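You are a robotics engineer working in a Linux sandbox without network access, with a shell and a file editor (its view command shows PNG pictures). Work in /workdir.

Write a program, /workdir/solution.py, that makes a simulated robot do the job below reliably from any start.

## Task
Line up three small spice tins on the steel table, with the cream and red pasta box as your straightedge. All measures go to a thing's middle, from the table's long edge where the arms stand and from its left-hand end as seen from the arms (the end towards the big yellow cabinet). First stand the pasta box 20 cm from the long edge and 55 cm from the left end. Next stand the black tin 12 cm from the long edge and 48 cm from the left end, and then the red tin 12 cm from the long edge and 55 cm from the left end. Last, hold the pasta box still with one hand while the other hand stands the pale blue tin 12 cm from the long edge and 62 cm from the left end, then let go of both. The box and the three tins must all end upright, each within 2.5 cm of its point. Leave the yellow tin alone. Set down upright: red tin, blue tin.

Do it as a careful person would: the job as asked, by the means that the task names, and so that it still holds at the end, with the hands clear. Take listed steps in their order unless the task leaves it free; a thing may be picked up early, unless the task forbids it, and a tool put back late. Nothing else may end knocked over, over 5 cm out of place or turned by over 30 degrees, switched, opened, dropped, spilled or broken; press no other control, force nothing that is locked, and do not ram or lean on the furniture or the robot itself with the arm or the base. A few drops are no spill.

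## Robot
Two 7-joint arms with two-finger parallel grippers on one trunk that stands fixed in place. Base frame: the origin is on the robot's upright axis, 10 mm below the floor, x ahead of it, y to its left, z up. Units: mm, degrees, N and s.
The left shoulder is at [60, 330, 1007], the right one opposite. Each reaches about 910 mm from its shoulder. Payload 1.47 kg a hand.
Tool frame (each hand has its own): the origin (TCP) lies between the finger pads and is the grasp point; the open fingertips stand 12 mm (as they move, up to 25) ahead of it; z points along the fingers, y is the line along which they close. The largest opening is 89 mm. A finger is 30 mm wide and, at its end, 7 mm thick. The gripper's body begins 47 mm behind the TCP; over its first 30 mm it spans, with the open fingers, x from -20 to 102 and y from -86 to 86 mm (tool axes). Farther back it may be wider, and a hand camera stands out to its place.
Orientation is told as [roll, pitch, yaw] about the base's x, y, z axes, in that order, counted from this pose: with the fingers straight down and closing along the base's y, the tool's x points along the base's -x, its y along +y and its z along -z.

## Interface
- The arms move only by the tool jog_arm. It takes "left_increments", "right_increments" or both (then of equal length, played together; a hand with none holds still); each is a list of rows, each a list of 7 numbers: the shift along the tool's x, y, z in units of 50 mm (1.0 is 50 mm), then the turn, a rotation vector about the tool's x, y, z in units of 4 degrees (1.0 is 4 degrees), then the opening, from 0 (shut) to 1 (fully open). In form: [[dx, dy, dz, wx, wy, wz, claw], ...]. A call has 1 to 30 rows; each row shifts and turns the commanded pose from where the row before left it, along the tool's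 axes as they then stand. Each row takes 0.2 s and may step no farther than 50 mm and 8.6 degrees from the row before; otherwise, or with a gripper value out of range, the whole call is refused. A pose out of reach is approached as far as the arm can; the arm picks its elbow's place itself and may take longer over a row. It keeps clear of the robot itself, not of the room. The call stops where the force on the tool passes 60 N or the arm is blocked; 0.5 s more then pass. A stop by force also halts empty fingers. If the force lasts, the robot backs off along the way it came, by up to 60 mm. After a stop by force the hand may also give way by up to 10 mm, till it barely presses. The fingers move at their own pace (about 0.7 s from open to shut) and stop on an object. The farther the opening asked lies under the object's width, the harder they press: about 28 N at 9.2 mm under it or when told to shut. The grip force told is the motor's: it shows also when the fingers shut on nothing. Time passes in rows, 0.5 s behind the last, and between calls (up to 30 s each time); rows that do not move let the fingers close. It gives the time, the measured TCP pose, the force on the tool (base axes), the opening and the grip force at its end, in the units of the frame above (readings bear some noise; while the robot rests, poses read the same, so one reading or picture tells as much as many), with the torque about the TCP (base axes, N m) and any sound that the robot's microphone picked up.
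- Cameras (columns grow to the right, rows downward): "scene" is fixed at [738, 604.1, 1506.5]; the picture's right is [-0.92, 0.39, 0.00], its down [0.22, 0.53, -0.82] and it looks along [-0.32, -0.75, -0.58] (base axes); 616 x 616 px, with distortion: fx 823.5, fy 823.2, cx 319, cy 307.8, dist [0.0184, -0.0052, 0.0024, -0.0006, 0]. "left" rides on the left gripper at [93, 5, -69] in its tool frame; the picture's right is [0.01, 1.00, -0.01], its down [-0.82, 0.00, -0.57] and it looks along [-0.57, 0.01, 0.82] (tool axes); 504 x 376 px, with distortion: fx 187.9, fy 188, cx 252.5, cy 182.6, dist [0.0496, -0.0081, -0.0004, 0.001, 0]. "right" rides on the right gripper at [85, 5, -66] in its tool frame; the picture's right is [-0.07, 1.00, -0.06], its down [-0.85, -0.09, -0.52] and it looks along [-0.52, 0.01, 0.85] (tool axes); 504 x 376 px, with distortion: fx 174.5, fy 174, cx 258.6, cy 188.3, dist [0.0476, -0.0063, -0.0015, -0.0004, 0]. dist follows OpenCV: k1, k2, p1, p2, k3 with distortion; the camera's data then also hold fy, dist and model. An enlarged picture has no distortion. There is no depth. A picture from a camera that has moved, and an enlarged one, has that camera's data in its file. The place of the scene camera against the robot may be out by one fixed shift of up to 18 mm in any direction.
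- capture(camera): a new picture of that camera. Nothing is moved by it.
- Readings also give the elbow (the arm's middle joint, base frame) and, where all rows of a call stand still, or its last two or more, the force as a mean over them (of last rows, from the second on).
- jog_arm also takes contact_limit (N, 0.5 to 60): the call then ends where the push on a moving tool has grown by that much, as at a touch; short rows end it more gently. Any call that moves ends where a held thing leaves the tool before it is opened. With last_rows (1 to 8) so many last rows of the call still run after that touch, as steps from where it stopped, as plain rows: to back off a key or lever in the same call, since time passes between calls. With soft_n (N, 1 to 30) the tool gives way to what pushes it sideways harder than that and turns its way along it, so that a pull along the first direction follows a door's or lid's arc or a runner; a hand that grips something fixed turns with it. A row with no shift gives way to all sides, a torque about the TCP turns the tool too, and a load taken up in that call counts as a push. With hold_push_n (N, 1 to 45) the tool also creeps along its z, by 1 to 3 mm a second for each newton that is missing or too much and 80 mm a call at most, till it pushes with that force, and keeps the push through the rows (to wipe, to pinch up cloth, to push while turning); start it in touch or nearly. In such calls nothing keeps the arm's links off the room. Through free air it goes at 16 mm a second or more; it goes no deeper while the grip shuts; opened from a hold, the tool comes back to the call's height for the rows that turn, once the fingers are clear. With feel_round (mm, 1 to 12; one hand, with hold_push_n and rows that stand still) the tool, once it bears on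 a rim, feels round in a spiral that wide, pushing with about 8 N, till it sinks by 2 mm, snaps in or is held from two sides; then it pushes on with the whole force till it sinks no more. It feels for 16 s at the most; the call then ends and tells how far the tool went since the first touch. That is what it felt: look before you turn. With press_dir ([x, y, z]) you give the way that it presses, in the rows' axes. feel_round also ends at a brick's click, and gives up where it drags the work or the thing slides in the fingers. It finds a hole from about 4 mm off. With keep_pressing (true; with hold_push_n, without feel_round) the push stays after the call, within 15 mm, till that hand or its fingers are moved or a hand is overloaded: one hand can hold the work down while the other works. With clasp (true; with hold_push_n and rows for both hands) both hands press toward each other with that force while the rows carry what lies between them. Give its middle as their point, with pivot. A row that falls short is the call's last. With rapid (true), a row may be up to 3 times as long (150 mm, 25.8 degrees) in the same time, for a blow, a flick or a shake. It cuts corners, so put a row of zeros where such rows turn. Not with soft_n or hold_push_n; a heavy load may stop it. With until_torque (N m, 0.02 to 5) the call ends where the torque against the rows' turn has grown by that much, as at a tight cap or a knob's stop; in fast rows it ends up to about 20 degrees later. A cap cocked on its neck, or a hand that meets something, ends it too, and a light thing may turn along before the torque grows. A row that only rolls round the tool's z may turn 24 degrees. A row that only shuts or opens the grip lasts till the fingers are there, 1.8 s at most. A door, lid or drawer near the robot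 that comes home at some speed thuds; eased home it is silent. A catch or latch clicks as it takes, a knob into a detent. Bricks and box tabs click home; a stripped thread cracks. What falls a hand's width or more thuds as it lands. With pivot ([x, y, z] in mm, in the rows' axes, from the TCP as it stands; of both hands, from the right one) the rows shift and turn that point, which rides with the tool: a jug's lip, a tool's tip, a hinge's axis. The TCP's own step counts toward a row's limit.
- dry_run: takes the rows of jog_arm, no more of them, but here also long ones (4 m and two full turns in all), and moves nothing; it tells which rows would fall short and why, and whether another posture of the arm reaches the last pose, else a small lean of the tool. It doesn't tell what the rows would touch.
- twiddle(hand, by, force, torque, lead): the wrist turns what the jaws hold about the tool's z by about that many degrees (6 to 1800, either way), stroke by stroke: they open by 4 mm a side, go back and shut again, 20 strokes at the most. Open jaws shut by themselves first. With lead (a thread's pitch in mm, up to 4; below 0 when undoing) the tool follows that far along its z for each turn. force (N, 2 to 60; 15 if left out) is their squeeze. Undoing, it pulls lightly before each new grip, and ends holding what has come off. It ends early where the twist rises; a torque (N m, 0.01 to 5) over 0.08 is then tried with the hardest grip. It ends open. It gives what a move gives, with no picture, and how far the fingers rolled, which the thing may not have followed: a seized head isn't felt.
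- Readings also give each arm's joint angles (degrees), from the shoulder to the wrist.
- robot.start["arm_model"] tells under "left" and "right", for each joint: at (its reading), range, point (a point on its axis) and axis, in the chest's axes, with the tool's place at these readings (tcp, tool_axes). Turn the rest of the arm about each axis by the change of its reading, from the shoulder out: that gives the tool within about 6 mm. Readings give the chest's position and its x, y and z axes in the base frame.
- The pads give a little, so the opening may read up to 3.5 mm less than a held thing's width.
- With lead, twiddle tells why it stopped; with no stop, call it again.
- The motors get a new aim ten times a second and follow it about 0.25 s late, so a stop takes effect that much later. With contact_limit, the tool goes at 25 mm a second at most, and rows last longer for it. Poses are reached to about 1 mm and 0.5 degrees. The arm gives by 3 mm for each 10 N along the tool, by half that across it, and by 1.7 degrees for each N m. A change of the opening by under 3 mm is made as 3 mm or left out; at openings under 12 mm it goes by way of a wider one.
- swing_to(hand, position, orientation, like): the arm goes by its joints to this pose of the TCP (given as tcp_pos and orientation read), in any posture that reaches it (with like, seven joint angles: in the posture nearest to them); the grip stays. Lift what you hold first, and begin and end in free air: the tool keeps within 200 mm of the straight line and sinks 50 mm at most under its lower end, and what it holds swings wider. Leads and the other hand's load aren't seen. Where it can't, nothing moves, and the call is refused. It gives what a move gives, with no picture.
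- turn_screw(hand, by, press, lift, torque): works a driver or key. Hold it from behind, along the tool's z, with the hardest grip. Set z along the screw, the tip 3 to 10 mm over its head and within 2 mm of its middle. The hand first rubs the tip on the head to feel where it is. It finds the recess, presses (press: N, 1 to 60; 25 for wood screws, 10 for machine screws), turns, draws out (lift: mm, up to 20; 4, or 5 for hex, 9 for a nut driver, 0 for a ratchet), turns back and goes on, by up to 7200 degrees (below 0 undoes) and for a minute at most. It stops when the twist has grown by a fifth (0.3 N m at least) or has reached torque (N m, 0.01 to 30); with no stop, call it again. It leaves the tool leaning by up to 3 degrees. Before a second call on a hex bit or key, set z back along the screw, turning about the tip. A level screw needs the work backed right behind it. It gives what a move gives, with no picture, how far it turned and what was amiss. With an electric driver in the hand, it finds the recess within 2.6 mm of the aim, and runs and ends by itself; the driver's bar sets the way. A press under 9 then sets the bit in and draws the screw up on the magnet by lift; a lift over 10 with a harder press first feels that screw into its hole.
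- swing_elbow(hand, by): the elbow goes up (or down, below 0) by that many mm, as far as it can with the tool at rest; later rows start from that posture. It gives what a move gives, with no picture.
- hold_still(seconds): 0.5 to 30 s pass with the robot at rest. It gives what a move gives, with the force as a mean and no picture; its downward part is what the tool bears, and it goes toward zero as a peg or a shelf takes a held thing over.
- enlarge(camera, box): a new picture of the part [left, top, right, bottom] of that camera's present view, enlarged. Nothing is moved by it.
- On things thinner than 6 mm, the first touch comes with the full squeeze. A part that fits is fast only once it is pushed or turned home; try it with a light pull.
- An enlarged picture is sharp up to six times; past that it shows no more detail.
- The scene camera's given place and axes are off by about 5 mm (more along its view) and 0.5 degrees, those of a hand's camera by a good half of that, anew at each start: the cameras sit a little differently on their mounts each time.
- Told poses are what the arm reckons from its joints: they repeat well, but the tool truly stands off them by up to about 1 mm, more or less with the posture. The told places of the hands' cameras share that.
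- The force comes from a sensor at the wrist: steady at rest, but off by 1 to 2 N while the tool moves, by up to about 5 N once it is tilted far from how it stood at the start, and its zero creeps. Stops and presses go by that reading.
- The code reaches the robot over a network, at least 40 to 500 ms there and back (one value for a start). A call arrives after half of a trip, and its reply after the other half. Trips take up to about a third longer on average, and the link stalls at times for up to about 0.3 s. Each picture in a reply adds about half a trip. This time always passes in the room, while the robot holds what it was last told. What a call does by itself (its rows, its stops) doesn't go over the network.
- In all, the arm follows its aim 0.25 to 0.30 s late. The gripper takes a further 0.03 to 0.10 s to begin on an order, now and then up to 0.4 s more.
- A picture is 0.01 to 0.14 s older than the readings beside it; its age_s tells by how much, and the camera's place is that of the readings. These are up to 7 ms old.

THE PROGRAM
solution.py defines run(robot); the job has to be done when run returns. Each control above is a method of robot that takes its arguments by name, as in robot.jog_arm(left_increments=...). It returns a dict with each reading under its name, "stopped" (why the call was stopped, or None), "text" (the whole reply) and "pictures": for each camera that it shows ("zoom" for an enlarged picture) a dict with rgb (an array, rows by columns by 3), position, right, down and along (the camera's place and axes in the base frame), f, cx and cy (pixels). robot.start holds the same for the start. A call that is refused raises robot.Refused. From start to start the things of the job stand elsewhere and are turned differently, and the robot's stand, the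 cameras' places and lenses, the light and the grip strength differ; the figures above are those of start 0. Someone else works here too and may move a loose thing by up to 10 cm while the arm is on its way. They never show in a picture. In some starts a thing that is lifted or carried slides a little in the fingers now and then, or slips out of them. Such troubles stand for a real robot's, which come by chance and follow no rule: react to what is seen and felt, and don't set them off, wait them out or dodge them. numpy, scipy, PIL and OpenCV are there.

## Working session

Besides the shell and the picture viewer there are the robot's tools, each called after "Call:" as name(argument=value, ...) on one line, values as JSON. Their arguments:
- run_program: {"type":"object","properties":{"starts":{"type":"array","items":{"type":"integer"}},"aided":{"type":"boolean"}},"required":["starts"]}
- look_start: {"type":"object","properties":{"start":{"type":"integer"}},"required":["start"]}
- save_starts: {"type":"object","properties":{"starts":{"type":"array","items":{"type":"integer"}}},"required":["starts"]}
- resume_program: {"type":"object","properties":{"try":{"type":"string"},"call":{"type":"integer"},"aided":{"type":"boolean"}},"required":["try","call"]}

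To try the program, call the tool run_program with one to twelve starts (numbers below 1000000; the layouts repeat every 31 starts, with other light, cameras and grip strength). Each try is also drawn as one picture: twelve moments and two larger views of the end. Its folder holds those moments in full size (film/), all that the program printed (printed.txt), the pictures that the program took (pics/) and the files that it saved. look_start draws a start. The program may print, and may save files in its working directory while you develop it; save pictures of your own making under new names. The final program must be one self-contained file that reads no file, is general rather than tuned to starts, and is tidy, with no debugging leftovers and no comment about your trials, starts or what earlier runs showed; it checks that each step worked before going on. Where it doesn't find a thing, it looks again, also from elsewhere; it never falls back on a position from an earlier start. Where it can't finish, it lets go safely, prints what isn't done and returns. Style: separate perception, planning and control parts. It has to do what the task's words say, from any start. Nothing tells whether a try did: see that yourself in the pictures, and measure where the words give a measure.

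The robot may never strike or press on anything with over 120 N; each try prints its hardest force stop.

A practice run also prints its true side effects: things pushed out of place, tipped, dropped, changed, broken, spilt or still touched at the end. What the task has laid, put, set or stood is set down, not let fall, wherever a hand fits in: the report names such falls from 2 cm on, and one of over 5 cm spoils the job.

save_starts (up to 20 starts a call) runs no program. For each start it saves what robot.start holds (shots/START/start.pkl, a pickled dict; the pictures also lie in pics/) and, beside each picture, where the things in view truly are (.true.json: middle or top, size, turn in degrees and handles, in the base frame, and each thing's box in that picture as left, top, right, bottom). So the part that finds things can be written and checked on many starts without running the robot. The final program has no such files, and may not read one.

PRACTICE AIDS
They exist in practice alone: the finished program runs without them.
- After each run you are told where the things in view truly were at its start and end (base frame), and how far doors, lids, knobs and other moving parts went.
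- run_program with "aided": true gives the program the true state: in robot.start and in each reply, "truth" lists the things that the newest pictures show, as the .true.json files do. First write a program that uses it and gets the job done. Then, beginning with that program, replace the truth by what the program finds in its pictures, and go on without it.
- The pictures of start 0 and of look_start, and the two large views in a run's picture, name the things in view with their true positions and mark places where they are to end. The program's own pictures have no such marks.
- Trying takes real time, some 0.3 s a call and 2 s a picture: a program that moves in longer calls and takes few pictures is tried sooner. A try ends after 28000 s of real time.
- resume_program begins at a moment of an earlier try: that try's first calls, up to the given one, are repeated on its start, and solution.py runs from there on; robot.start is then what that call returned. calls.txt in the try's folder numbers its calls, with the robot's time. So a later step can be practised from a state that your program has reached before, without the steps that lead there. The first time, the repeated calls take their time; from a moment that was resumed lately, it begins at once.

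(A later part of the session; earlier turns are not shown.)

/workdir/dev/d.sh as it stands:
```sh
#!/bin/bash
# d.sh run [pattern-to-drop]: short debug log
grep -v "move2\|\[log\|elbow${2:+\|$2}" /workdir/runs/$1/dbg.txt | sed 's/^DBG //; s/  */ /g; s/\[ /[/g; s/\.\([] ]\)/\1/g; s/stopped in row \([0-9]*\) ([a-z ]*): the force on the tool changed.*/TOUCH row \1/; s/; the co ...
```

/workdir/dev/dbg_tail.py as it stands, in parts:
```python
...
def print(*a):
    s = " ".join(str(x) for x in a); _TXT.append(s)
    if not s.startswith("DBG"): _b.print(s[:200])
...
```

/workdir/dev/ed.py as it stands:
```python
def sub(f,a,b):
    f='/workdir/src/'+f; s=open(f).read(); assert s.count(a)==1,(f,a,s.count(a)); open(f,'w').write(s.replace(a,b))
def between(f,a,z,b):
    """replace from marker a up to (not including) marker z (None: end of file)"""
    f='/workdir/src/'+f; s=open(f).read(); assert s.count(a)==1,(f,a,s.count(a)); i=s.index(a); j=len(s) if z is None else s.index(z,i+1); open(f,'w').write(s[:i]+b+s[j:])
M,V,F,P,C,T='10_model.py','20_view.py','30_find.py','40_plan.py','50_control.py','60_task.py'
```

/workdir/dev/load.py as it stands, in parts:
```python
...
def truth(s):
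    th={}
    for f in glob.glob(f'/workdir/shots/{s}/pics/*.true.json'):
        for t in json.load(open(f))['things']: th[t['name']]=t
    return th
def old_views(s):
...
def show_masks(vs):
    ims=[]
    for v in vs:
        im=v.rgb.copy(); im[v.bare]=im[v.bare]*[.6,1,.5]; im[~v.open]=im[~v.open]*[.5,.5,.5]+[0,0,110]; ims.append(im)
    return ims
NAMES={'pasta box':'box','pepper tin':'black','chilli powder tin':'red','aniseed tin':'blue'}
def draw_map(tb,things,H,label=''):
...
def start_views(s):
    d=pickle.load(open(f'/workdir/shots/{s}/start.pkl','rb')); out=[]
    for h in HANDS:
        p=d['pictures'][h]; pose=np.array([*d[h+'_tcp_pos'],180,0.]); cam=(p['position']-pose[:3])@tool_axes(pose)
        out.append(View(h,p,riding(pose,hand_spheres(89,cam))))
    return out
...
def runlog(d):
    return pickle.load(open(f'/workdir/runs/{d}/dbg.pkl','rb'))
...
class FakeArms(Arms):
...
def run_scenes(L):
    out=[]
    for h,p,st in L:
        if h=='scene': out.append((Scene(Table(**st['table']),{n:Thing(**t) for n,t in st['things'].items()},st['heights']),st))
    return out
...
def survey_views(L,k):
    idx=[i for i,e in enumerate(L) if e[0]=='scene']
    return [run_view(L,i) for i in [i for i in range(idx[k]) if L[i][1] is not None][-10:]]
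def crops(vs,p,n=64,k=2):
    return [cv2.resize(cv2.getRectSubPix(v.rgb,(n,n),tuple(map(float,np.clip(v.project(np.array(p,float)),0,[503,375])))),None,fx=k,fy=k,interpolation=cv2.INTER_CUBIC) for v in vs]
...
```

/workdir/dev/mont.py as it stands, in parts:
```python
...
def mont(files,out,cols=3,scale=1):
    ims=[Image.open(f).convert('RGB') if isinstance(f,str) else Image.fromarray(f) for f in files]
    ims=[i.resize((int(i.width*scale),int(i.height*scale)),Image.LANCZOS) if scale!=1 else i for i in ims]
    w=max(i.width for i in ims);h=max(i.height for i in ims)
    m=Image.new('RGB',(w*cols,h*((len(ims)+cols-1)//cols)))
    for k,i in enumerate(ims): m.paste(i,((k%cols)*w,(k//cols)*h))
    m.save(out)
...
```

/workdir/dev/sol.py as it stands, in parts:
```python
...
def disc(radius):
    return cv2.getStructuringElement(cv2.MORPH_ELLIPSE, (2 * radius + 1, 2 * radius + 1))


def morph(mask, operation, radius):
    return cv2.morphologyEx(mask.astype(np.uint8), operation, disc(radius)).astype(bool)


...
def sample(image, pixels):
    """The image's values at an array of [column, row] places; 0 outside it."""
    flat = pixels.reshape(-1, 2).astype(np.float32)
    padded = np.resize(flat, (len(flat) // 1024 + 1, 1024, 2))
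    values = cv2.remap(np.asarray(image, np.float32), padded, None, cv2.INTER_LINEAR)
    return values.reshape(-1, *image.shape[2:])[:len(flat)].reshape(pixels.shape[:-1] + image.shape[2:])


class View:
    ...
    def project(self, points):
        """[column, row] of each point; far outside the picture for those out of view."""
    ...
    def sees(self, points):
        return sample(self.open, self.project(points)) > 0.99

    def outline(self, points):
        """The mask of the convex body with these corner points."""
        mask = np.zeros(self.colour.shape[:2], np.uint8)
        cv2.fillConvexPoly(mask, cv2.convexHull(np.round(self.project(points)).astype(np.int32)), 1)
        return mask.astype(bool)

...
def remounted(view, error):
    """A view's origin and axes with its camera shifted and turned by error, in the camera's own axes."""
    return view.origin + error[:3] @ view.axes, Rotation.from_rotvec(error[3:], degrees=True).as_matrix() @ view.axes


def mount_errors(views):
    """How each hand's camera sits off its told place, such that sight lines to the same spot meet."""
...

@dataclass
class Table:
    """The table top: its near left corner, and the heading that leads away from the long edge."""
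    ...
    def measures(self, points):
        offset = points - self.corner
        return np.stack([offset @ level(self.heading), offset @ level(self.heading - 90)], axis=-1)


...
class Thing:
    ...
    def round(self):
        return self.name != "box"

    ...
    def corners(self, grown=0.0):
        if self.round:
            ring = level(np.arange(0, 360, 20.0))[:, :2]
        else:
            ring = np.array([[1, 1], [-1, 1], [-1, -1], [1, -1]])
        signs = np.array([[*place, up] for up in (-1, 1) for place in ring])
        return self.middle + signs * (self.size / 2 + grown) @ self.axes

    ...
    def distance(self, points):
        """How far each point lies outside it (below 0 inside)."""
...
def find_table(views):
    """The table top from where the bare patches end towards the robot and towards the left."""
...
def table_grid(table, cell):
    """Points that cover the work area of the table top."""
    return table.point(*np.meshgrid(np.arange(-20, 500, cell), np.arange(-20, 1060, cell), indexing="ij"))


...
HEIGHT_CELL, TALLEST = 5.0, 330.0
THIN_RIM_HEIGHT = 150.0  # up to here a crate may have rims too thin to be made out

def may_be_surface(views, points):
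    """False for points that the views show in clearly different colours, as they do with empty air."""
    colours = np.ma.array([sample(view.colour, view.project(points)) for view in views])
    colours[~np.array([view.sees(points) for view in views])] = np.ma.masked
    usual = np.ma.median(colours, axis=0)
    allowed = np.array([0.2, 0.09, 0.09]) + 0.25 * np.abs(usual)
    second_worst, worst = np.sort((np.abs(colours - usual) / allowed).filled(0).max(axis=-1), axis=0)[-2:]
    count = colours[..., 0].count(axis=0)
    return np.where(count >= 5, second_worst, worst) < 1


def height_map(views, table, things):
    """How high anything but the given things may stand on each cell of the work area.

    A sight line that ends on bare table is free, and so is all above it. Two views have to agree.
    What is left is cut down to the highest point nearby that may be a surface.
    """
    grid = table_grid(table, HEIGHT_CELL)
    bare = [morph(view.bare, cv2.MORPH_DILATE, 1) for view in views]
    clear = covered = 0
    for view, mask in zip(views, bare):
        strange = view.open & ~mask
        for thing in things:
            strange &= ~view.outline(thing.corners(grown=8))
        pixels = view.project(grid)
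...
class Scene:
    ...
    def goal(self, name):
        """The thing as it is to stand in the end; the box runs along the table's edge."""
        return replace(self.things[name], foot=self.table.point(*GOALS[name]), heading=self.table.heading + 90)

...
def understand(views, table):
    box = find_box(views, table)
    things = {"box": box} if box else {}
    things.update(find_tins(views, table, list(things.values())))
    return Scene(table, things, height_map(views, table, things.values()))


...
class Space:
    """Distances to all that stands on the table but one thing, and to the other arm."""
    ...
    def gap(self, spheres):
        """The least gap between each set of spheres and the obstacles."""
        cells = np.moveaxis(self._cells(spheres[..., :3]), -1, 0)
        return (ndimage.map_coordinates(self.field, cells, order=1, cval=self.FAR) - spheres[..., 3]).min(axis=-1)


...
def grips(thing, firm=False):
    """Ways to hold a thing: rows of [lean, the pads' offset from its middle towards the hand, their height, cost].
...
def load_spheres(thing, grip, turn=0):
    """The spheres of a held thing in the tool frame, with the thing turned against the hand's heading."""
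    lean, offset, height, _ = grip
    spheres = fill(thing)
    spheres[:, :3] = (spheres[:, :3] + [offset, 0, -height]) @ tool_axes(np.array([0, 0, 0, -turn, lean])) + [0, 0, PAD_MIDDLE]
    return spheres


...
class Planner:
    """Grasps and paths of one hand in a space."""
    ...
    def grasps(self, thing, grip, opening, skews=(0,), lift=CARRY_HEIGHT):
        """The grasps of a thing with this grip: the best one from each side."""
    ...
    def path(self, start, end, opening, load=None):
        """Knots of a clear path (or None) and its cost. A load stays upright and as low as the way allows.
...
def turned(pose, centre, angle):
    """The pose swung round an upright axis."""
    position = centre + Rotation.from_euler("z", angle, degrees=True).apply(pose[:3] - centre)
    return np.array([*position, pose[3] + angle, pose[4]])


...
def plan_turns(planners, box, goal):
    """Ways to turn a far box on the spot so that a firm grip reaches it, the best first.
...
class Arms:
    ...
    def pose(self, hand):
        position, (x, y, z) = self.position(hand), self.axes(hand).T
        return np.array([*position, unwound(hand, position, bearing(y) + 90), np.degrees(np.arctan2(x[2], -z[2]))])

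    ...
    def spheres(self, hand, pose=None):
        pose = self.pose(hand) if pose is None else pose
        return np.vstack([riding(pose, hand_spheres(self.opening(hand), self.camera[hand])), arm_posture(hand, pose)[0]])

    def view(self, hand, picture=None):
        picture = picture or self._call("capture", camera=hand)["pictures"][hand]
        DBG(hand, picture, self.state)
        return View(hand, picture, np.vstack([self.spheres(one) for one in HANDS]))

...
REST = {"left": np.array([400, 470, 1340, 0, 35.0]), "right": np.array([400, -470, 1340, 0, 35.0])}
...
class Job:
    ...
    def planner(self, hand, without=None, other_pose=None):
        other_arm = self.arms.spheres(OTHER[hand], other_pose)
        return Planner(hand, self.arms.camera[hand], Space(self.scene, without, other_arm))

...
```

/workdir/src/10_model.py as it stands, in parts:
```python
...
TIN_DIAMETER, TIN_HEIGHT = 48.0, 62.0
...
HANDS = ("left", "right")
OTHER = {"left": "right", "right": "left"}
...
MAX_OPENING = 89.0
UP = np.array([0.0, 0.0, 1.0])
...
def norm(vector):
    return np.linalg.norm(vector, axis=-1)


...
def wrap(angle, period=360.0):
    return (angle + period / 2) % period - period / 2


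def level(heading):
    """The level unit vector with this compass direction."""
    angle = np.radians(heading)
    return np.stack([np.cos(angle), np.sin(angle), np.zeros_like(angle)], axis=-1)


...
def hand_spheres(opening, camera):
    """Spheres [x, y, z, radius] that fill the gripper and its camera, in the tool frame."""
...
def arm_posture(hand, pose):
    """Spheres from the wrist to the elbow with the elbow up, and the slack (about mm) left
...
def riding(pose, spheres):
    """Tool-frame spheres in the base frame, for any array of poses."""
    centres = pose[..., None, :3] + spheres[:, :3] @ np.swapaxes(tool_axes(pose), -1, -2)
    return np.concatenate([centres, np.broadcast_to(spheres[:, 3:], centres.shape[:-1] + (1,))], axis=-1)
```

```bash
cd /workdir && cat > /tmp/a.py <<'E'
import sys; sys.path.insert(0,'/workdir/dev')
from load import *
ims=[]
for d in ('009_start4','010_start4'):
    L=runlog(d)
    for k in (0,1):
        sc,st=run_scenes(L)[k]
        ims.append(draw_map(sc.table,sc.things.values(),sc.heights,f'{d} {k}'))
        box=sc.things['box']; print(d,k,box)
        a=FakeArms(st['cams']); a.state={h+'_width':89 for h in HANDS}
        pl=[Planner(h,st['cams'][h],Space(sc,'box',a.spheres(OTHER[h],REST[OTHER[h]]))) for h in HANDS]
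        picks = [(planner, grip, pick) for planner in pl for grip in grips(box) for pick in planner.grasps(box, grip, MAX_OPENING, skews=np.arange(-30, 31, 3), lift=0)]
        print(len(picks))
        for p,g,k_ in picks[:12]: print('  ',p.hand,g,k_.pose,round(k_.cost,1),round(wrap(k_.pose[3]-box.heading,180)))
        print('turns',len(plan_turns(pl,box,sc.goal('box'))))
mont(ims,2,'/workdir/dev/m0.png') if False else None
Image.fromarray(np.vstack([np.hstack(ims[:2]),np.hstack(ims[2:])])).save('/workdir/dev/m0.png')
E
time python3 /tmp/a.py; cat dev/mont.py; ls runs/010_start4 runs/010_start4/film
```

```text
009_start4 0 Thing(name='box', foot=array([780. , 197.4, 902.9]), size=array([131.2,  54.8, 189.9]), heading=np.float64(94.60493678222879))
175
   left [ 42.   43.6 167.9   7.1] [ 775.3  243.3 1073.8  -64.4   42. ] 11.0 21
   left [ 42.   43.6 159.9   5.3] [ 775.3  243.3 1065.8  -64.4   42. ] 11.4 21
   left [ 48.   43.6 167.9   7.1] [ 775.3  243.6 1073.5  -67.4   48. ] 6.6 18
   left [ 48.   43.6 159.9   5.3] [ 775.3  243.6 1065.5  -67.4   48. ] 7.3 18
   left [ 48.   38.6 167.9   6.3] [ 775.7  238.6 1073.5  -67.4   48. ] 8.5 18
   left [ 48.   38.6 159.9   4.5] [ 775.7  238.6 1065.5  -67.4   48. ] 9.2 18
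   left [ 54.   43.6 167.9   7.2] [ 775.2  243.8 1073.2  -67.4   54. ] 5.3 18
   left [ 54.   43.6 159.9   5.4] [ 775.4  243.9 1065.2  -70.4   54. ] 5.7 15
   left [ 54.   43.6 151.9   4.5] [ 775.4  243.9 1057.2  -70.4   54. ] 7.1 15
   left [ 54.   38.6 167.9   6.3] [ 775.8  238.9 1073.2  -70.4   54. ] 6.1 15
   left [ 54.   38.6 159.9   4.5] [ 775.8  238.9 1065.2  -70.4   54. ] 7.2 15
   left [ 54.   33.6 167.9   5.6] [ 776.2  233.9 1073.2  -70.4   54. ] 7.7 15
turns 10
009_start4 1 Thing(name='box', foot=array([652.4, -49.4, 902.9]), size=array([131.8,  56. , 191.5]), heading=np.float64(94.67065025891203))
349
   left [ 18.   12.  169.5   3.2] [ 650.7  -36.4 1076.3  -58.3   18. ] 10.1 27
   left [ 18.   12.  161.5   1.4] [ 650.8  -36.4 1068.3  -61.3   18. ] 9.2 24
   left [ 18.   12.  153.5   0.6] [ 650.8  -36.4 1060.3  -61.3   18. ] 9.8 24
   left [ 18.   43.9 169.5   6.9] [ 648.2   -4.5 1076.3  -64.3   18. ] 4.9 21
   left [ 18.   43.9 161.5   5.1] [ 648.2   -4.5 1068.3  -64.3   18. ] 4.8 21
   left [ 18.   43.9 153.5   4.2] [ 648.2   -4.5 1060.3  -64.3   18. ] 6.6 21
   left [ 18.   38.9 169.5   6.1] [ 648.6   -9.5 1076.3  -61.3   18. ] 5.4 24
   left [ 18.   38.9 161.5   4.3] [ 648.6   -9.5 1068.3  -64.3   18. ] 5.4 21
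   left [ 18.   38.9 153.5   3.4] [ 648.6   -9.5 1060.3  -61.3   18. ] 6.9 24
   left [ 18.   33.9 169.5   5.3] [ 649.1  -14.5 1076.3  -64.3   18. ] 6.2 21
   left [ 18.   33.9 161.5   3.5] [ 649.1  -14.5 1068.3  -64.3   18. ] 5.9 21
   left [ 18.   33.9 153.5   2.6] [ 649.   -14.5 1060.3  -61.3   18. ] 7.2 24
turns 10
010_start4 0 Thing(name='box', foot=array([779.6, 197.4, 903.1]), size=array([131.3,  54.5, 190. ]), heading=np.float64(94.74745685868888))
178
   left [ 42.   43.6 168.    7.1] [ 774.9  243.3 1074.1  -64.3   42. ] 11.3 21
   left [ 42.   43.6 160.    5.3] [ 774.9  243.3 1066.1  -64.3   42. ] 12.0 21
   left [ 48.   43.6 168.    7.1] [ 774.9  243.6 1073.8  -67.3   48. ] 6.3 18
   left [ 48.   43.6 160.    5.3] [ 774.9  243.6 1065.8  -67.3   48. ] 7.0 18
   left [ 48.   38.6 168.    6.3] [ 775.3  238.6 1073.8  -67.3   48. ] 8.7 18
   left [ 48.   38.6 160.    4.5] [ 775.3  238.6 1065.8  -67.3   48. ] 9.5 18
   left [ 54.   43.6 168.    7.2] [ 774.9  243.9 1073.4  -70.3   54. ] 5.3 15
   left [ 54.   43.6 160.    5.4] [ 774.9  243.9 1065.4  -70.3   54. ] 5.7 15
   left [ 54.   43.6 152.    4.5] [ 774.9  243.9 1057.4  -70.3   54. ] 7.0 15
   left [ 54.   38.6 168.    6.3] [ 775.3  238.9 1073.4  -70.3   54. ] 5.8 15
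   left [ 54.   38.6 160.    4.5] [ 775.3  238.9 1065.4  -70.3   54. ] 7.3 15
   left [ 54.   33.6 168.    5.6] [ 775.8  233.9 1073.4  -70.3   54. ] 7.9 15
turns 0
010_start4 1 Thing(name='box', foot=array([779.7, 197.9, 903.1]), size=array([131.3,  54.7, 189.8]), heading=np.float64(95.1010776719332))
134
   left [ 42.   43.6 167.8   7.1] [ 774.6  243.8 1073.9  -63.9   42. ] 11.1 21
   left [ 42.   43.6 159.8   5.3] [ 774.6  243.8 1065.9  -63.9   42. ] 11.7 21
   left [ 48.   43.6 167.8   7.1] [ 774.6  244.1 1073.6  -66.9   48. ] 6.2 18
   left [ 48.   43.6 159.8   5.3] [ 774.6  244.1 1065.6  -66.9   48. ] 6.6 18
   left [ 48.   38.6 167.8   6.3] [ 775.2  239.2 1073.6  -69.9   48. ] 7.8 15
   left [ 48.   38.6 159.8   4.5] [ 775.2  239.2 1065.6  -69.9   48. ] 8.5 15
   left [ 48.   33.6 167.8   5.5] [ 775.7  234.2 1073.6  -69.9   48. ] 9.0 15
   left [ 54.   43.6 167.8   7.2] [ 774.7  244.4 1073.2  -69.9   54. ] 4.4 15
   left [ 54.   43.6 159.8   5.4] [ 774.7  244.4 1065.2  -69.9   54. ] 4.8 15
   left [ 54.   43.6 151.8   4.5] [ 774.7  244.4 1057.2  -69.9   54. ] 6.1 15
   left [ 54.   38.6 167.8   6.3] [ 775.1  239.4 1073.2  -69.9   54. ] 5.3 15
   left [ 54.   38.6 159.8   4.5] [ 775.1  239.4 1065.2  -69.9   54. ] 6.5 15
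turns 2
import sys
from PIL import Image
def mont(files,out,cols=3,scale=1):
    ims=[Image.open(f).convert('RGB') if isinstance(f,str) else Image.fromarray(f) for f in files]
    ims=[i.resize((int(i.width*scale),int(i.height*scale)),Image.LANCZOS) if scale!=1 else i for i in ims]
    w=max(i.width for i in ims);h=max(i.height for i in ims)
    m=Image.new('RGB',(w*cols,h*((len(ims)+cols-1)//cols)))
    for k,i in enumerate(ims): m.paste(i,((k%cols)*w,(k//cols)*h))
    m.save(out)
if __name__=='__main__':
    mont(sys.argv[4:],sys.argv[1],int(sys.argv[2]),float(sys.argv[3]))
runs/010_start4:
calls.txt
dbg.pkl
dbg.txt
film
film.png
pics
printed.txt
solution.py

runs/010_start4/film:
00_0s.png
01_18s.png
02_71s.png
03_98s.png
04_123s.png
05_159s.png
06_194s.png
07_243s.png
08_298s.png
09_352s.png
10_441s.png
11_499s.png
real	0m48.779s
user	0m47.947s
sys	0m0.952s
```

View /workdir/dev/m0.png

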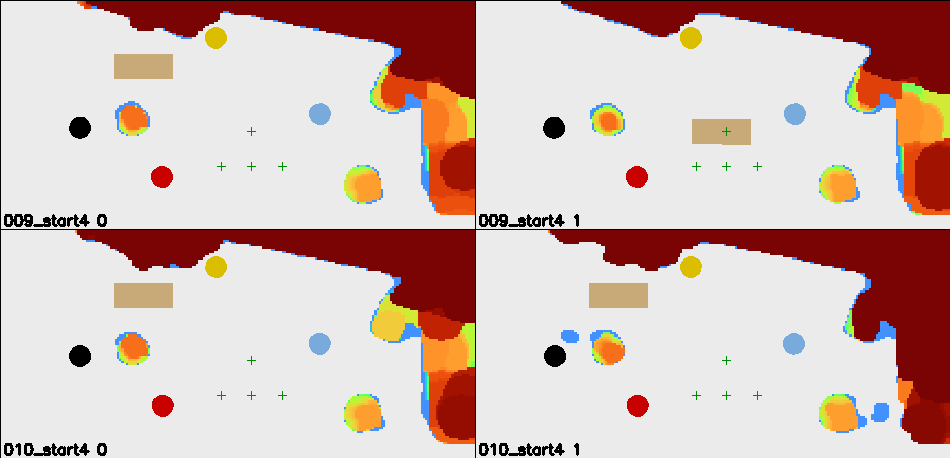

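```bash
cd /workdir && cat > /tmp/a.py <<'E'
import sys; sys.path.insert(0,'/workdir/dev')
from load import *
L=runlog('010_start4')
vs=survey_views(L,0)
ims=show_masks(vs)
mont([ims[i] for i in (0,2,4,6,5,7)],'/workdir/dev/m0.png',3,0.8)
E
time python3 /tmp/a.py
```

```text
real	0m1.152s
user	0m1.269s
sys	0m0.088s
```

View /workdir/dev/m0.png

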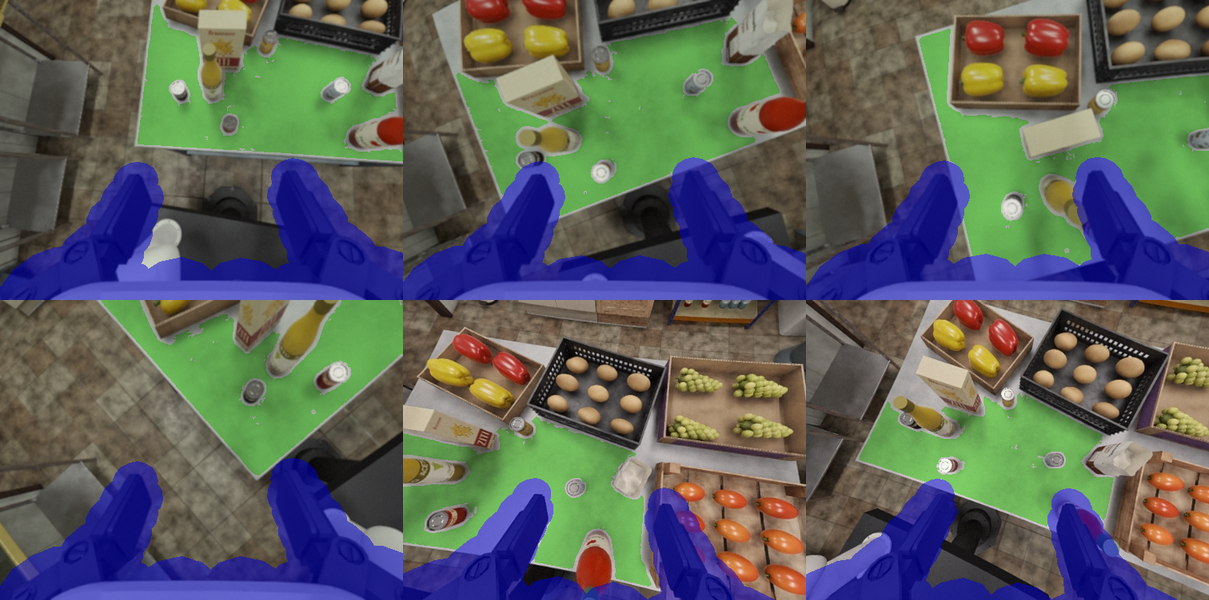

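```bash
cd /workdir && cat > /tmp/a.py <<'E'
import sys; sys.path.insert(0,'/workdir/dev')
from load import *
L=runlog('010_start4')
sc,st=run_scenes(L)[0]
box=sc.things['box']
a=FakeArms(st['cams']); a.state={h+'_width':89 for h in HANDS}
print(st['cams'])
pl=[Planner(h,st['cams'][h],Space(sc,'box',a.spheres(OTHER[h],REST[OTHER[h]]))) for h in HANDS]
def parts(p,pose,load=None,op=89):
    pose=np.atleast_2d(pose)
    arm,slack=arm_posture(p.hand,pose); sp=riding(pose,hand_spheres(op,p.camera))
    return dict(slack=slack.min().round(),hand=p.space.gap(sp).min().round(),arm=p.space.gap(arm).min().round(),load=None if load is None else p.space.gap(riding(pose,load)).min().round())
p=pl[0]
for lean in (54,66,78,88):
  for skew in (0,6,12):
    pads=box.foot+38*level(box.heading)+160*UP
    pose=np.array([*pads,box.heading-180+skew,lean]); print(lean,skew,{k:v if v is None else float(v) for k,v in parts(p,pose).items()})
picks = [(planner, grip, pick) for planner in pl for grip in grips(box) for pick in planner.grasps(box, grip, MAX_OPENING, skews=np.arange(-30, 31, 3), lift=0)]
for angle in (12,24):
  for planner,grip,pick in sorted(picks,key=lambda x:x[2].cost)[:120:20]:
    load = np.vstack([load_spheres(box, grip, turn) for turn in (wrap(box.heading - pick.pose[3], 180), 0)])
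    path = np.array([turned(pick.pose, box.foot, part) for part in np.linspace(0, angle, 8)])
    print(angle,planner.hand,pick.pose,{k:float(v) for k,v in parts(planner,path,load).items()},{k:float(v) for k,v in parts(planner,turned(pick.above, box.foot, angle),load).items()})
E
time python3 /tmp/a.py; dev/d.sh 010_start4 'move\|strain\|fingers' | head -12
```

```text
{'left': array([ 90.2,   4.9, -69.1]), 'right': array([ 94.8,   4.8, -69.3])}
54 0 {'slack': -14.0, 'hand': 4.0, 'arm': 98.0, 'load': None}
54 6 {'slack': 6.0, 'hand': 7.0, 'arm': 98.0, 'load': None}
54 12 {'slack': 24.0, 'hand': 11.0, 'arm': 98.0, 'load': None}
66 0 {'slack': -5.0, 'hand': 5.0, 'arm': 98.0, 'load': None}
66 6 {'slack': 16.0, 'hand': 8.0, 'arm': 98.0, 'load': None}
66 12 {'slack': 36.0, 'hand': 12.0, 'arm': 98.0, 'load': None}
78 0 {'slack': 2.0, 'hand': 6.0, 'arm': 98.0, 'load': None}
78 6 {'slack': 23.0, 'hand': 9.0, 'arm': 98.0, 'load': None}
78 12 {'slack': 45.0, 'hand': 13.0, 'arm': 98.0, 'load': None}
88 0 {'slack': 5.0, 'hand': 7.0, 'arm': 98.0, 'load': None}
88 6 {'slack': 28.0, 'hand': 10.0, 'arm': 98.0, 'load': None}
88 12 {'slack': 50.0, 'hand': 14.0, 'arm': 98.0, 'load': None}
12 left [ 774.9  244.7 1033.2  -73.3   88. ] {'slack': 52.0, 'hand': 0.0, 'arm': 77.0, 'load': 6.0} {'slack': 58.0, 'hand': 1.0, 'arm': 98.0, 'load': 6.0}
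12 left [ 775.3  239.7 1033.2  -73.3   88. ] {'slack': 53.0, 'hand': -3.0, 'arm': 74.0, 'load': 7.0} {'slack': 58.0, 'hand': -3.0, 'arm': 98.0, 'load': 7.0}
12 left [ 775.7  234.7 1045.2  -73.3   88. ] {'slack': 53.0, 'hand': -5.0, 'arm': 81.0, 'load': 8.0} {'slack': 57.0, 'hand': -5.0, 'arm': 98.0, 'load': 8.0}
12 left [ 775.7  234.6 1045.9  -73.3   78. ] {'slack': 48.0, 'hand': -6.0, 'arm': 98.0, 'load': 8.0} {'slack': 53.0, 'hand': -6.0, 'arm': 98.0, 'load': 8.0}
12 left [ 774.9  243.9 1065.4  -70.3   54. ] {'slack': 33.0, 'hand': -7.0, 'arm': 96.0, 'load': 2.0} {'slack': 51.0, 'hand': 0.0, 'arm': 98.0, 'load': 2.0}
12 left [ 776.3  229.2 1073.1  -73.3   60. ] {'slack': 29.0, 'hand': -11.0, 'arm': 95.0, 'load': 9.0} {'slack': 56.0, 'hand': 27.0, 'arm': 98.0, 'load': 15.0}
24 left [ 774.9  244.7 1033.2  -73.3   88. ] {'slack': 48.0, 'hand': -18.0, 'arm': 69.0, 'load': 1.0} {'slack': 44.0, 'hand': -18.0, 'arm': 98.0, 'load': 1.0}
24 left [ 775.3  239.7 1033.2  -73.3   88. ] {'slack': 47.0, 'hand': -18.0, 'arm': 67.0, 'load': 2.0} {'slack': 44.0, 'hand': -18.0, 'arm': 98.0, 'load': 2.0}
24 left [ 775.7  234.7 1045.2  -73.3   88. ] {'slack': 46.0, 'hand': -18.0, 'arm': 75.0, 'load': 2.0} {'slack': 43.0, 'hand': -18.0, 'arm': 98.0, 'load': 2.0}
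24 left [ 775.7  234.6 1045.9  -73.3   78. ] {'slack': 38.0, 'hand': -18.0, 'arm': 90.0, 'load': 2.0} {'slack': 37.0, 'hand': -18.0, 'arm': 98.0, 'load': 2.0}
24 left [ 774.9  243.9 1065.4  -70.3   54. ] {'slack': 29.0, 'hand': -18.0, 'arm': 82.0, 'load': -3.0} {'slack': 35.0, 'hand': -2.0, 'arm': 98.0, 'load': -3.0}
24 left [ 776.3  229.2 1073.1  -73.3   60. ] {'slack': 29.0, 'hand': -18.0, 'arm': 78.0, 'load': 3.0} {'slack': 40.0, 'hand': 8.0, 'arm': 98.0, 'load': 19.0}
scene [408.4 470.7 903.1] 4.88 box [780 197] [131 54 190] 95 yellow [859 38] red [533 133] black [630 330] blue [704 -211] done set()
scene [408.4 470.7 903.1] 4.88 box [780 198] [131 55 190] 95 yellow [858 39] red [533 133] black [630 330] blue [704 -210] done set()
plan box left TURN 12 skew 9 [2 7.1 12 ] offset 44 depth 60 [775 245 1033 -76 84] 89 [765 243 1033 -64 84] rise 0
confirm box [-0.9 2 0 ] [-0.1 0.3 -0 ] -0.1 1.0
scene [408.4 470.7 903.1] 4.88 box [781 197] [131 54 190] 112 yellow [859 38] red [533 133] black [630 330] blue [704 -211] done set()
plan box left 1 [14.1 7.4 1.3 3.6] offset 38 depth 30 [766 235 1066 -68 48] 74 [651 -19 1066 -85 48] rise 65
confirm box [-0.9 2.2 0 ] [0.2 0.7 0.4] -0.4 1.0
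scene [408.4 470.7 903.1] 4.88 box [655 -61] [132 56 191] 95 yellow [859 38] red [533 133] black [630 330] blue [704 -211] done {'box'}
plan black left 8 [2.4 0.2 2.1 3.9] offset 0 depth 25 [629 331 944 -30 25] 89 [568 1 944 45 25] rise 66
confirm black [9 -13 62] 0.07
Looking again: the black tin is not where it was
scene [408.4 470.7 903.1] 4.88 box [655 -61] [132 56 191] 95 yellow [859 38] red [533 133] black [567 373] blue [704 -210] done {'box'}
real	0m3.623s
user	0m3.556s
sys	0m0.272s
```

```bash
cd /workdir && cat > /tmp/a.py <<'E'
import sys; sys.path.insert(0,'/workdir/dev')
from load import *
T=[]
for s in range(20):
    d=pickle.load(open(f'/workdir/shots/{s}/start.pkl','rb'))
    for h in HANDS:
        a=np.array(d['pictures'][h]['along']); T.append(np.degrees(np.arctan2(a[0],-a[2])))
print(np.sort(np.round(T)))
def hm(views, table, things, need):
    grid = table_grid(table, HEIGHT_CELL)
    old=height_map(views,table,things)
    taken=old>0
    levels = np.arange(0, TALLEST + 1, HEIGHT_CELL)
    columns = grid[taken][:, None] + levels[:, None] * UP
    count=np.zeros(taken.shape+levels.shape,int); count[taken]=np.sum([v.sees(columns) for v in views],axis=0)
    surface = np.zeros(taken.shape + levels.shape, bool)
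    surface[taken] = may_be_surface(views, columns) & (levels <= old[taken][:, None])
    surface&=count>=need
    ceiling=((count>=need)*levels).max(-1)
    tops = (ndimage.binary_opening(surface, np.ones((3, 3, 1))) * levels).max(axis=-1)
    tops[taken&(tops>=ceiling-15)]=TALLEST
    heights = np.minimum(old, np.maximum(cv2.dilate(tops, disc(9)) + HEIGHT_CELL, THIN_RIM_HEIGHT))
    return old,heights,ceiling
ims=[]
for d in ('010_start4','009_start4','010_start6','010_start16'):
    L=runlog(d); sc,st=run_scenes(L)[0]; vs=survey_views(L,0)
    r=hm(vs,sc.table,sc.things.values(),3)
    ims.append(np.hstack([draw_map(sc.table,sc.things.values(),x,d) for x in r]))
Image.fromarray(np.vstack(ims)).save('/workdir/dev/m0.png')
E
time python3 /tmp/a.py
```

```text
[26. 26. 26. 27. 27. 27. 28. 28. 28. 29. 29. 29. 29. 30. 30. 31. 31. 31. 31. 31. 32. 32. 32. 32. 33. 33. 33. 33. 33. 33. 34. 34. 35. 35. 35. 35. 35. 35. 35. 36.]
real	0m9.821s
user	0m9.051s
sys	0m1.188s
```

View /workdir/dev/m0.png

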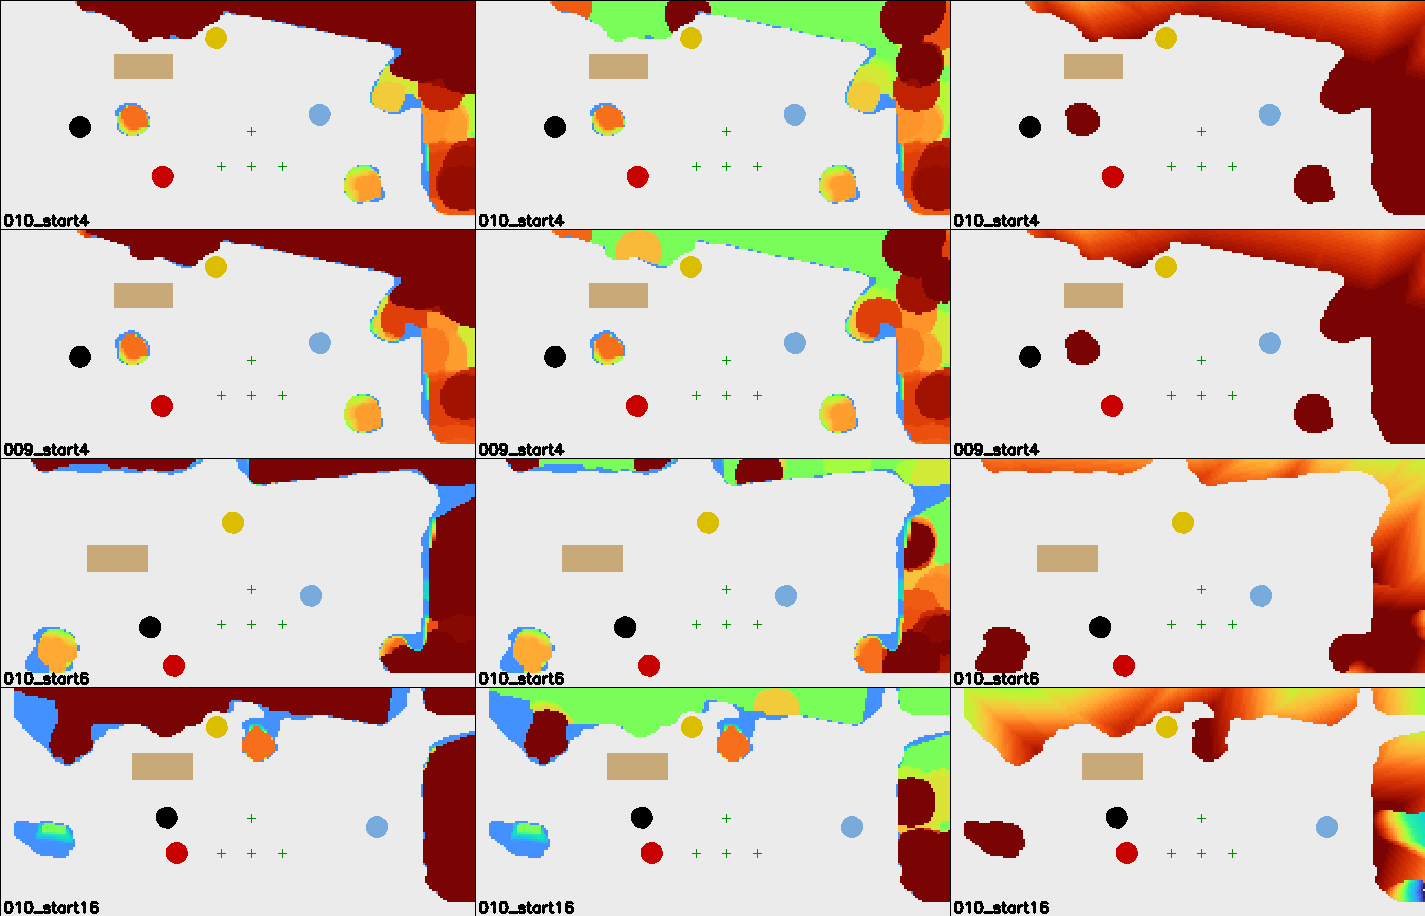

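```bash
cd /workdir && cat > /tmp/e.py <<'E'
import sys; sys.path.insert(0,'/workdir/dev')
from ed import *
between(F,'def may_be_surface','def height_map','''def surface_evidence(views, points):
    """For each point: whether enough views show it, and whether they do so in one colour, unlike empty air."""
    colours = np.ma.array([sample(view.colour, view.project(points)) for view in views])
    colours[~np.array([view.sees(points) for view in views])] = np.ma.masked
    usual = np.ma.median(colours, axis=0)
    allowed = np.array([0.2, 0.09, 0.09]) + 0.25 * np.abs(usual)
    second_worst, worst = np.sort((np.abs(colours - usual) / allowed).filled(0).max(axis=-1), axis=0)[-2:]
    count = colours[..., 0].count(axis=0)
    return count >= 3, np.where(count >= 5, second_worst, worst) < 1


''')
sub(F,'''    surface = np.zeros(taken.shape + levels.shape, bool)
    surface[taken] = may_be_surface(views, columns) & (levels <= heights[taken][:, None])
    tops = (ndimage.binary_opening(surface, np.ones((3, 3, 1))) * levels).max(axis=-1)
''','''    shown, alike = np.zeros((2, *taken.shape, len(levels)), bool)
    shown[taken], alike[taken] = surface_evidence(views, columns)
    surface = ndimage.binary_opening(shown & alike & (levels <= heights[..., None]), np.ones((3, 3, 1)))
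    tops = (surface * levels).max(axis=-1)
    tops[taken & (tops >= (shown * levels).max(axis=-1) - 15)] = TALLEST
''')
sub(F,'''    What is left is cut down to the highest point nearby that may be a surface.
''','''    What is left is cut down to the highest point nearby that may be a surface, unless the views end there.
''')
E
python3 /tmp/e.py; cat > /tmp/a.py <<'E'
import sys; sys.path.insert(0,'/workdir/dev')
from load import *
sol.print=lambda *a:None
def check(s,sc):
    out=[]
    g=table_grid(sc.table,5)
    for n,t in truth(s).items():
        if 'foot_top_z' not in t or n in NAMES or 'pine' in n or 'centre' not in t: continue
        m=sc.table.measures(np.array(t['centre']))
        if not(0<m[0]<490 and 0<m[1]<1040): continue
        near=norm(g[...,:2]-t['centre'][:2])<12
        out.append(f"{n[:10]} {t['foot_top_z'][1]-sc.table.top:.0f}/{sc.heights[near].max():.0f}")
    print(s,len(sc.things),'; '.join(out))
for d in sorted(os.listdir('runs')):
    if d[:3] in('008','009','010'):
        L=runlog(d); sc,st=run_scenes(L)[0]; vs=survey_views(L,0)
        sc.heights=height_map(vs,sc.table,sc.things.values()); check(int(d.split('start')[1]),sc)
for s in (9,12,18,19):
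    vs=old_views(s); mo=mount_errors(start_views(s)+vs)
    for v in vs: v.origin,v.axes=remounted(v,mo[v.hand])
    check(s,understand(vs,find_table(vs)))
E
time python3 /tmp/a.py
```

```text
0 5 passata bo 221/230
14 5 
2 5 passata bo 222/235; vinegar bo 242/255
13 5 water bott 279/295; milk carto 207/330
16 5 milk carto 203/62
17 5 passata bo 220/230
2 5 passata bo 221/235; vinegar bo 241/255
4 5 passata bo 219/235
6 5 vinegar bo 240/255; passata bo 220/230
10 5 
16 5 milk carto 202/95
4 5 passata bo 219/235
6 5 vinegar bo 241/255; passata bo 221/230
7 5 
9 5 passata bo 220/230
12 5 
18 5 coffee bri 139/175
19 5 
real	0m35.577s
user	0m39.724s
sys	0m2.642s
```

```bash
cd /workdir && cat > /tmp/a.py <<'E'
import sys; sys.path.insert(0,'/workdir/dev')
from load import *
sol.print=lambda *a:None
rows=[]
for d,s in (('010_start16',16),('009_start13',13)):
    L=runlog(d); vs=survey_views(L,0); t=[t for n,t in truth(s).items() if 'milk' in n][0]; print(t)
    a=crops(vs,t['centre'],110,1.25)
    for v,im in zip(vs,show_masks(vs)): v.rgb=im
    rows+=[np.hstack(a),np.hstack(crops(vs,t['centre'],110,1.25))]
Image.fromarray(np.vstack(rows)).save('/workdir/dev/m0.png')
E
time python3 /tmp/a.py
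```

```text
{'name': 'milk carton', 'centre': [629.0, 257.0, 1006.0], 'size': [76.0, 74.0, 199.0], 'yaw': -106.0, 'tilt': 0, 'foot_top_z': [906.0, 1105.0], 'box': [-52, 204, 103, 356]}
{'name': 'milk carton', 'centre': [694.0, -490.0, 1004.0], 'size': [72.0, 66.0, 208.0], 'yaw': -36.0, 'tilt': 0, 'foot_top_z': [900.0, 1108.0]}
real	0m1.812s
user	0m1.901s
sys	0m0.112s
```

View /workdir/dev/m0.png

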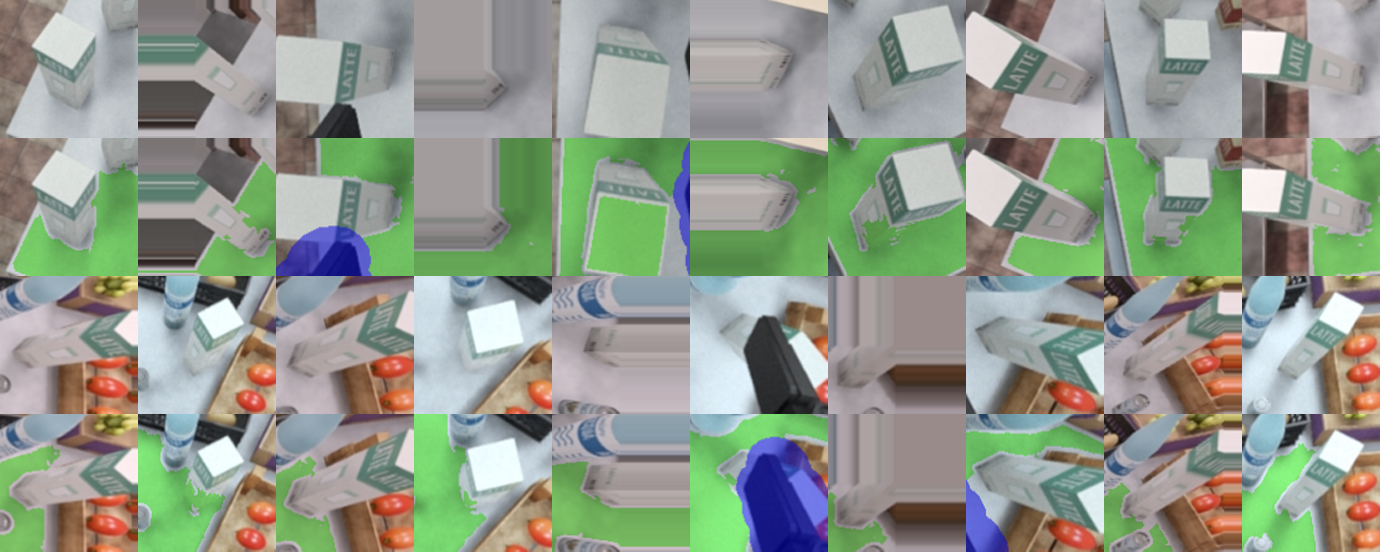

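```bash
cd /workdir && cat > /tmp/e.py <<'E'
import sys; sys.path.insert(0,'/workdir/dev')
from ed import *
between(F,'def height_map','@dataclass\nclass Scene','''def footprints(views, table, things):
    """The cells of the work area that are not seen as bare table and that none of the given things account for."""
    grid = table_grid(table, HEIGHT_CELL)
    clear = covered = 0
    for view in views:
        strange = view.open & ~morph(view.bare, cv2.MORPH_DILATE, 1)
        for thing in things:
            strange &= ~view.outline(thing.corners(grown=8))
        clear = clear + view.sees_table(grid)
        covered = covered + (sample(strange, view.project(grid)) > 0.5)
    on_table = (table.measures(grid) > 8).all(axis=-1)
    taken = morph(morph(on_table & (covered > 1.5 * clear), cv2.MORPH_OPEN, 1), cv2.MORPH_CLOSE, 2)
    unseen = on_table & (covered + clear == 0)
    for thing in things:
        taken &= thing.distance(grid) > 6
        unseen &= thing.distance(grid) > 25
    return morph(taken, cv2.MORPH_OPEN, 3) | morph(unseen, cv2.MORPH_OPEN, 3)


def carved_heights(views, table, taken):
    """How high something may stand on each taken cell.

    A sight line that ends on bare table is free, and so is all above it. Two views have to agree.
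    What is left is cut down to the highest point nearby that may be a surface, unless the views end there.
    """
    levels = np.arange(0, TALLEST + 1, HEIGHT_CELL)
    columns = table_grid(table, HEIGHT_CELL)[taken][:, None] + levels[:, None] * UP
    lowest = [np.where(view.sees_table(columns), levels, TALLEST).min(axis=1) for view in views]
    heights = np.zeros(taken.shape)
    heights[taken] = np.maximum(np.sort(lowest, axis=0)[1], TIN_HEIGHT)
    shown, alike = np.zeros((2, *taken.shape, len(levels)), bool)
    shown[taken], alike[taken] = surface_evidence(views, columns)
    surface = ndimage.binary_opening(shown & alike & (levels <= heights[..., None]), np.ones((3, 3, 1)))
    tops = (surface * levels).max(axis=-1)
    tops[taken & (tops >= (shown * levels).max(axis=-1) - 15)] = TALLEST
    heights = np.minimum(heights, np.maximum(cv2.dilate(tops, disc(9)) + HEIGHT_CELL, THIN_RIM_HEIGHT))
    return ndimage.grey_opening(ndimage.grey_closing(heights, 3), 3)


def raised_faces(views, table, things):
    """The height of broad top faces over each cell. They give away white cartons whose sides blend into the table."""
    grid = table_grid(table, HEIGHT_CELL)
    levels = np.arange(100, TALLEST - 50, 2 * HEIGHT_CELL)
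    points = grid[:, :, None] + levels[:, None] * UP
    faces = np.sum([view.sees_table(points) for view in views], axis=0) < 2
    for thing in things:
        faces[thing.distance(grid) < 6] = False
    faces[faces] = np.logical_and(*surface_evidence(views, points[faces], enough=5))
    return cv2.dilate((ndimage.binary_opening(faces, np.ones((6, 6, 1))) * levels).max(axis=-1), disc(2))


def height_map(views, table, things):
    """How high anything but the given things may stand on each cell of the work area."""
    return np.maximum(carved_heights(views, table, footprints(views, table, things)), raised_faces(views, table, things))


''')
sub(F,'def surface_evidence(views, points):','def surface_evidence(views, points, enough=3):')
sub(F,'return count >= 3, np','return count >= enough, np')
sub(V,'''    def outline(self, points):''','''    def sees_table(self, points):
        """Whether the sight line through each point ends on bare table."""
        return sample(morph(self.bare, cv2.MORPH_DILATE, 1), self.project(points)) > 0.5

    def outline(self, points):''')
E
python3 /tmp/e.py; cat > dev/maps.py <<'E'
import sys; sys.path.insert(0,'/workdir/dev')
from load import *
sol.print=lambda *a:None
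def check(s,sc):
    out=[]; g=table_grid(sc.table,5)
    for n,t in truth(s).items():
        if 'foot_top_z' not in t or n in NAMES or 'pine' in n or 'centre' not in t: continue
        m=sc.table.measures(np.array(t['centre']))
        if not(0<m[0]<490 and 0<m[1]<1040): continue
        near=norm(g[...,:2]-t['centre'][:2])<12
        out.append(f"{n[:10]} {t['foot_top_z'][1]-sc.table.top:.0f}/{sc.heights[near].max():.0f}")
    return '; '.join(out)
ims=[]
for a in sys.argv[1:]:
    if a.isdigit():
        s=int(a); vs=old_views(s); mo=mount_errors(start_views(s)+vs)
        for v in vs: v.origin,v.axes=remounted(v,mo[v.hand])
        sc=understand(vs,find_table(vs))
    else:
        d,_,k=a.partition(':'); k=int(k or 0); s=int(d.split('start')[1])
        L=runlog(d); sc,st=run_scenes(L)[k]; vs=survey_views(L,k); t0=time.time(); sc.heights=height_map(vs,sc.table,sc.things.values())
    c=check(s,sc)
    if c: print(a,c)
    ims.append(draw_map(sc.table,sc.things.values(),sc.heights,a))
mont(ims,'/workdir/dev/m0.png',3 if len(ims)>4 else 2,0.85)
E
time python3 dev/maps.py 010_start16 009_start16 010_start16:2 009_start13 008_start0 008_start14 009_start17 009_start2 010_start4 010_start6 010_start7 010_start10 9 12 18
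```

```text
010_start16 milk carto 202/220
009_start16 milk carto 203/220
010_start16:2 milk carto 202/220
009_start13 water bott 279/295; milk carto 207/330
008_start0 passata bo 221/230
009_start17 passata bo 220/230
009_start2 passata bo 221/235; vinegar bo 241/255
010_start4 passata bo 219/235
010_start6 vinegar bo 241/255; passata bo 221/230
9 passata bo 220/230
18 coffee bri 139/175
real	0m36.304s
user	0m41.842s
sys	0m2.743s
```

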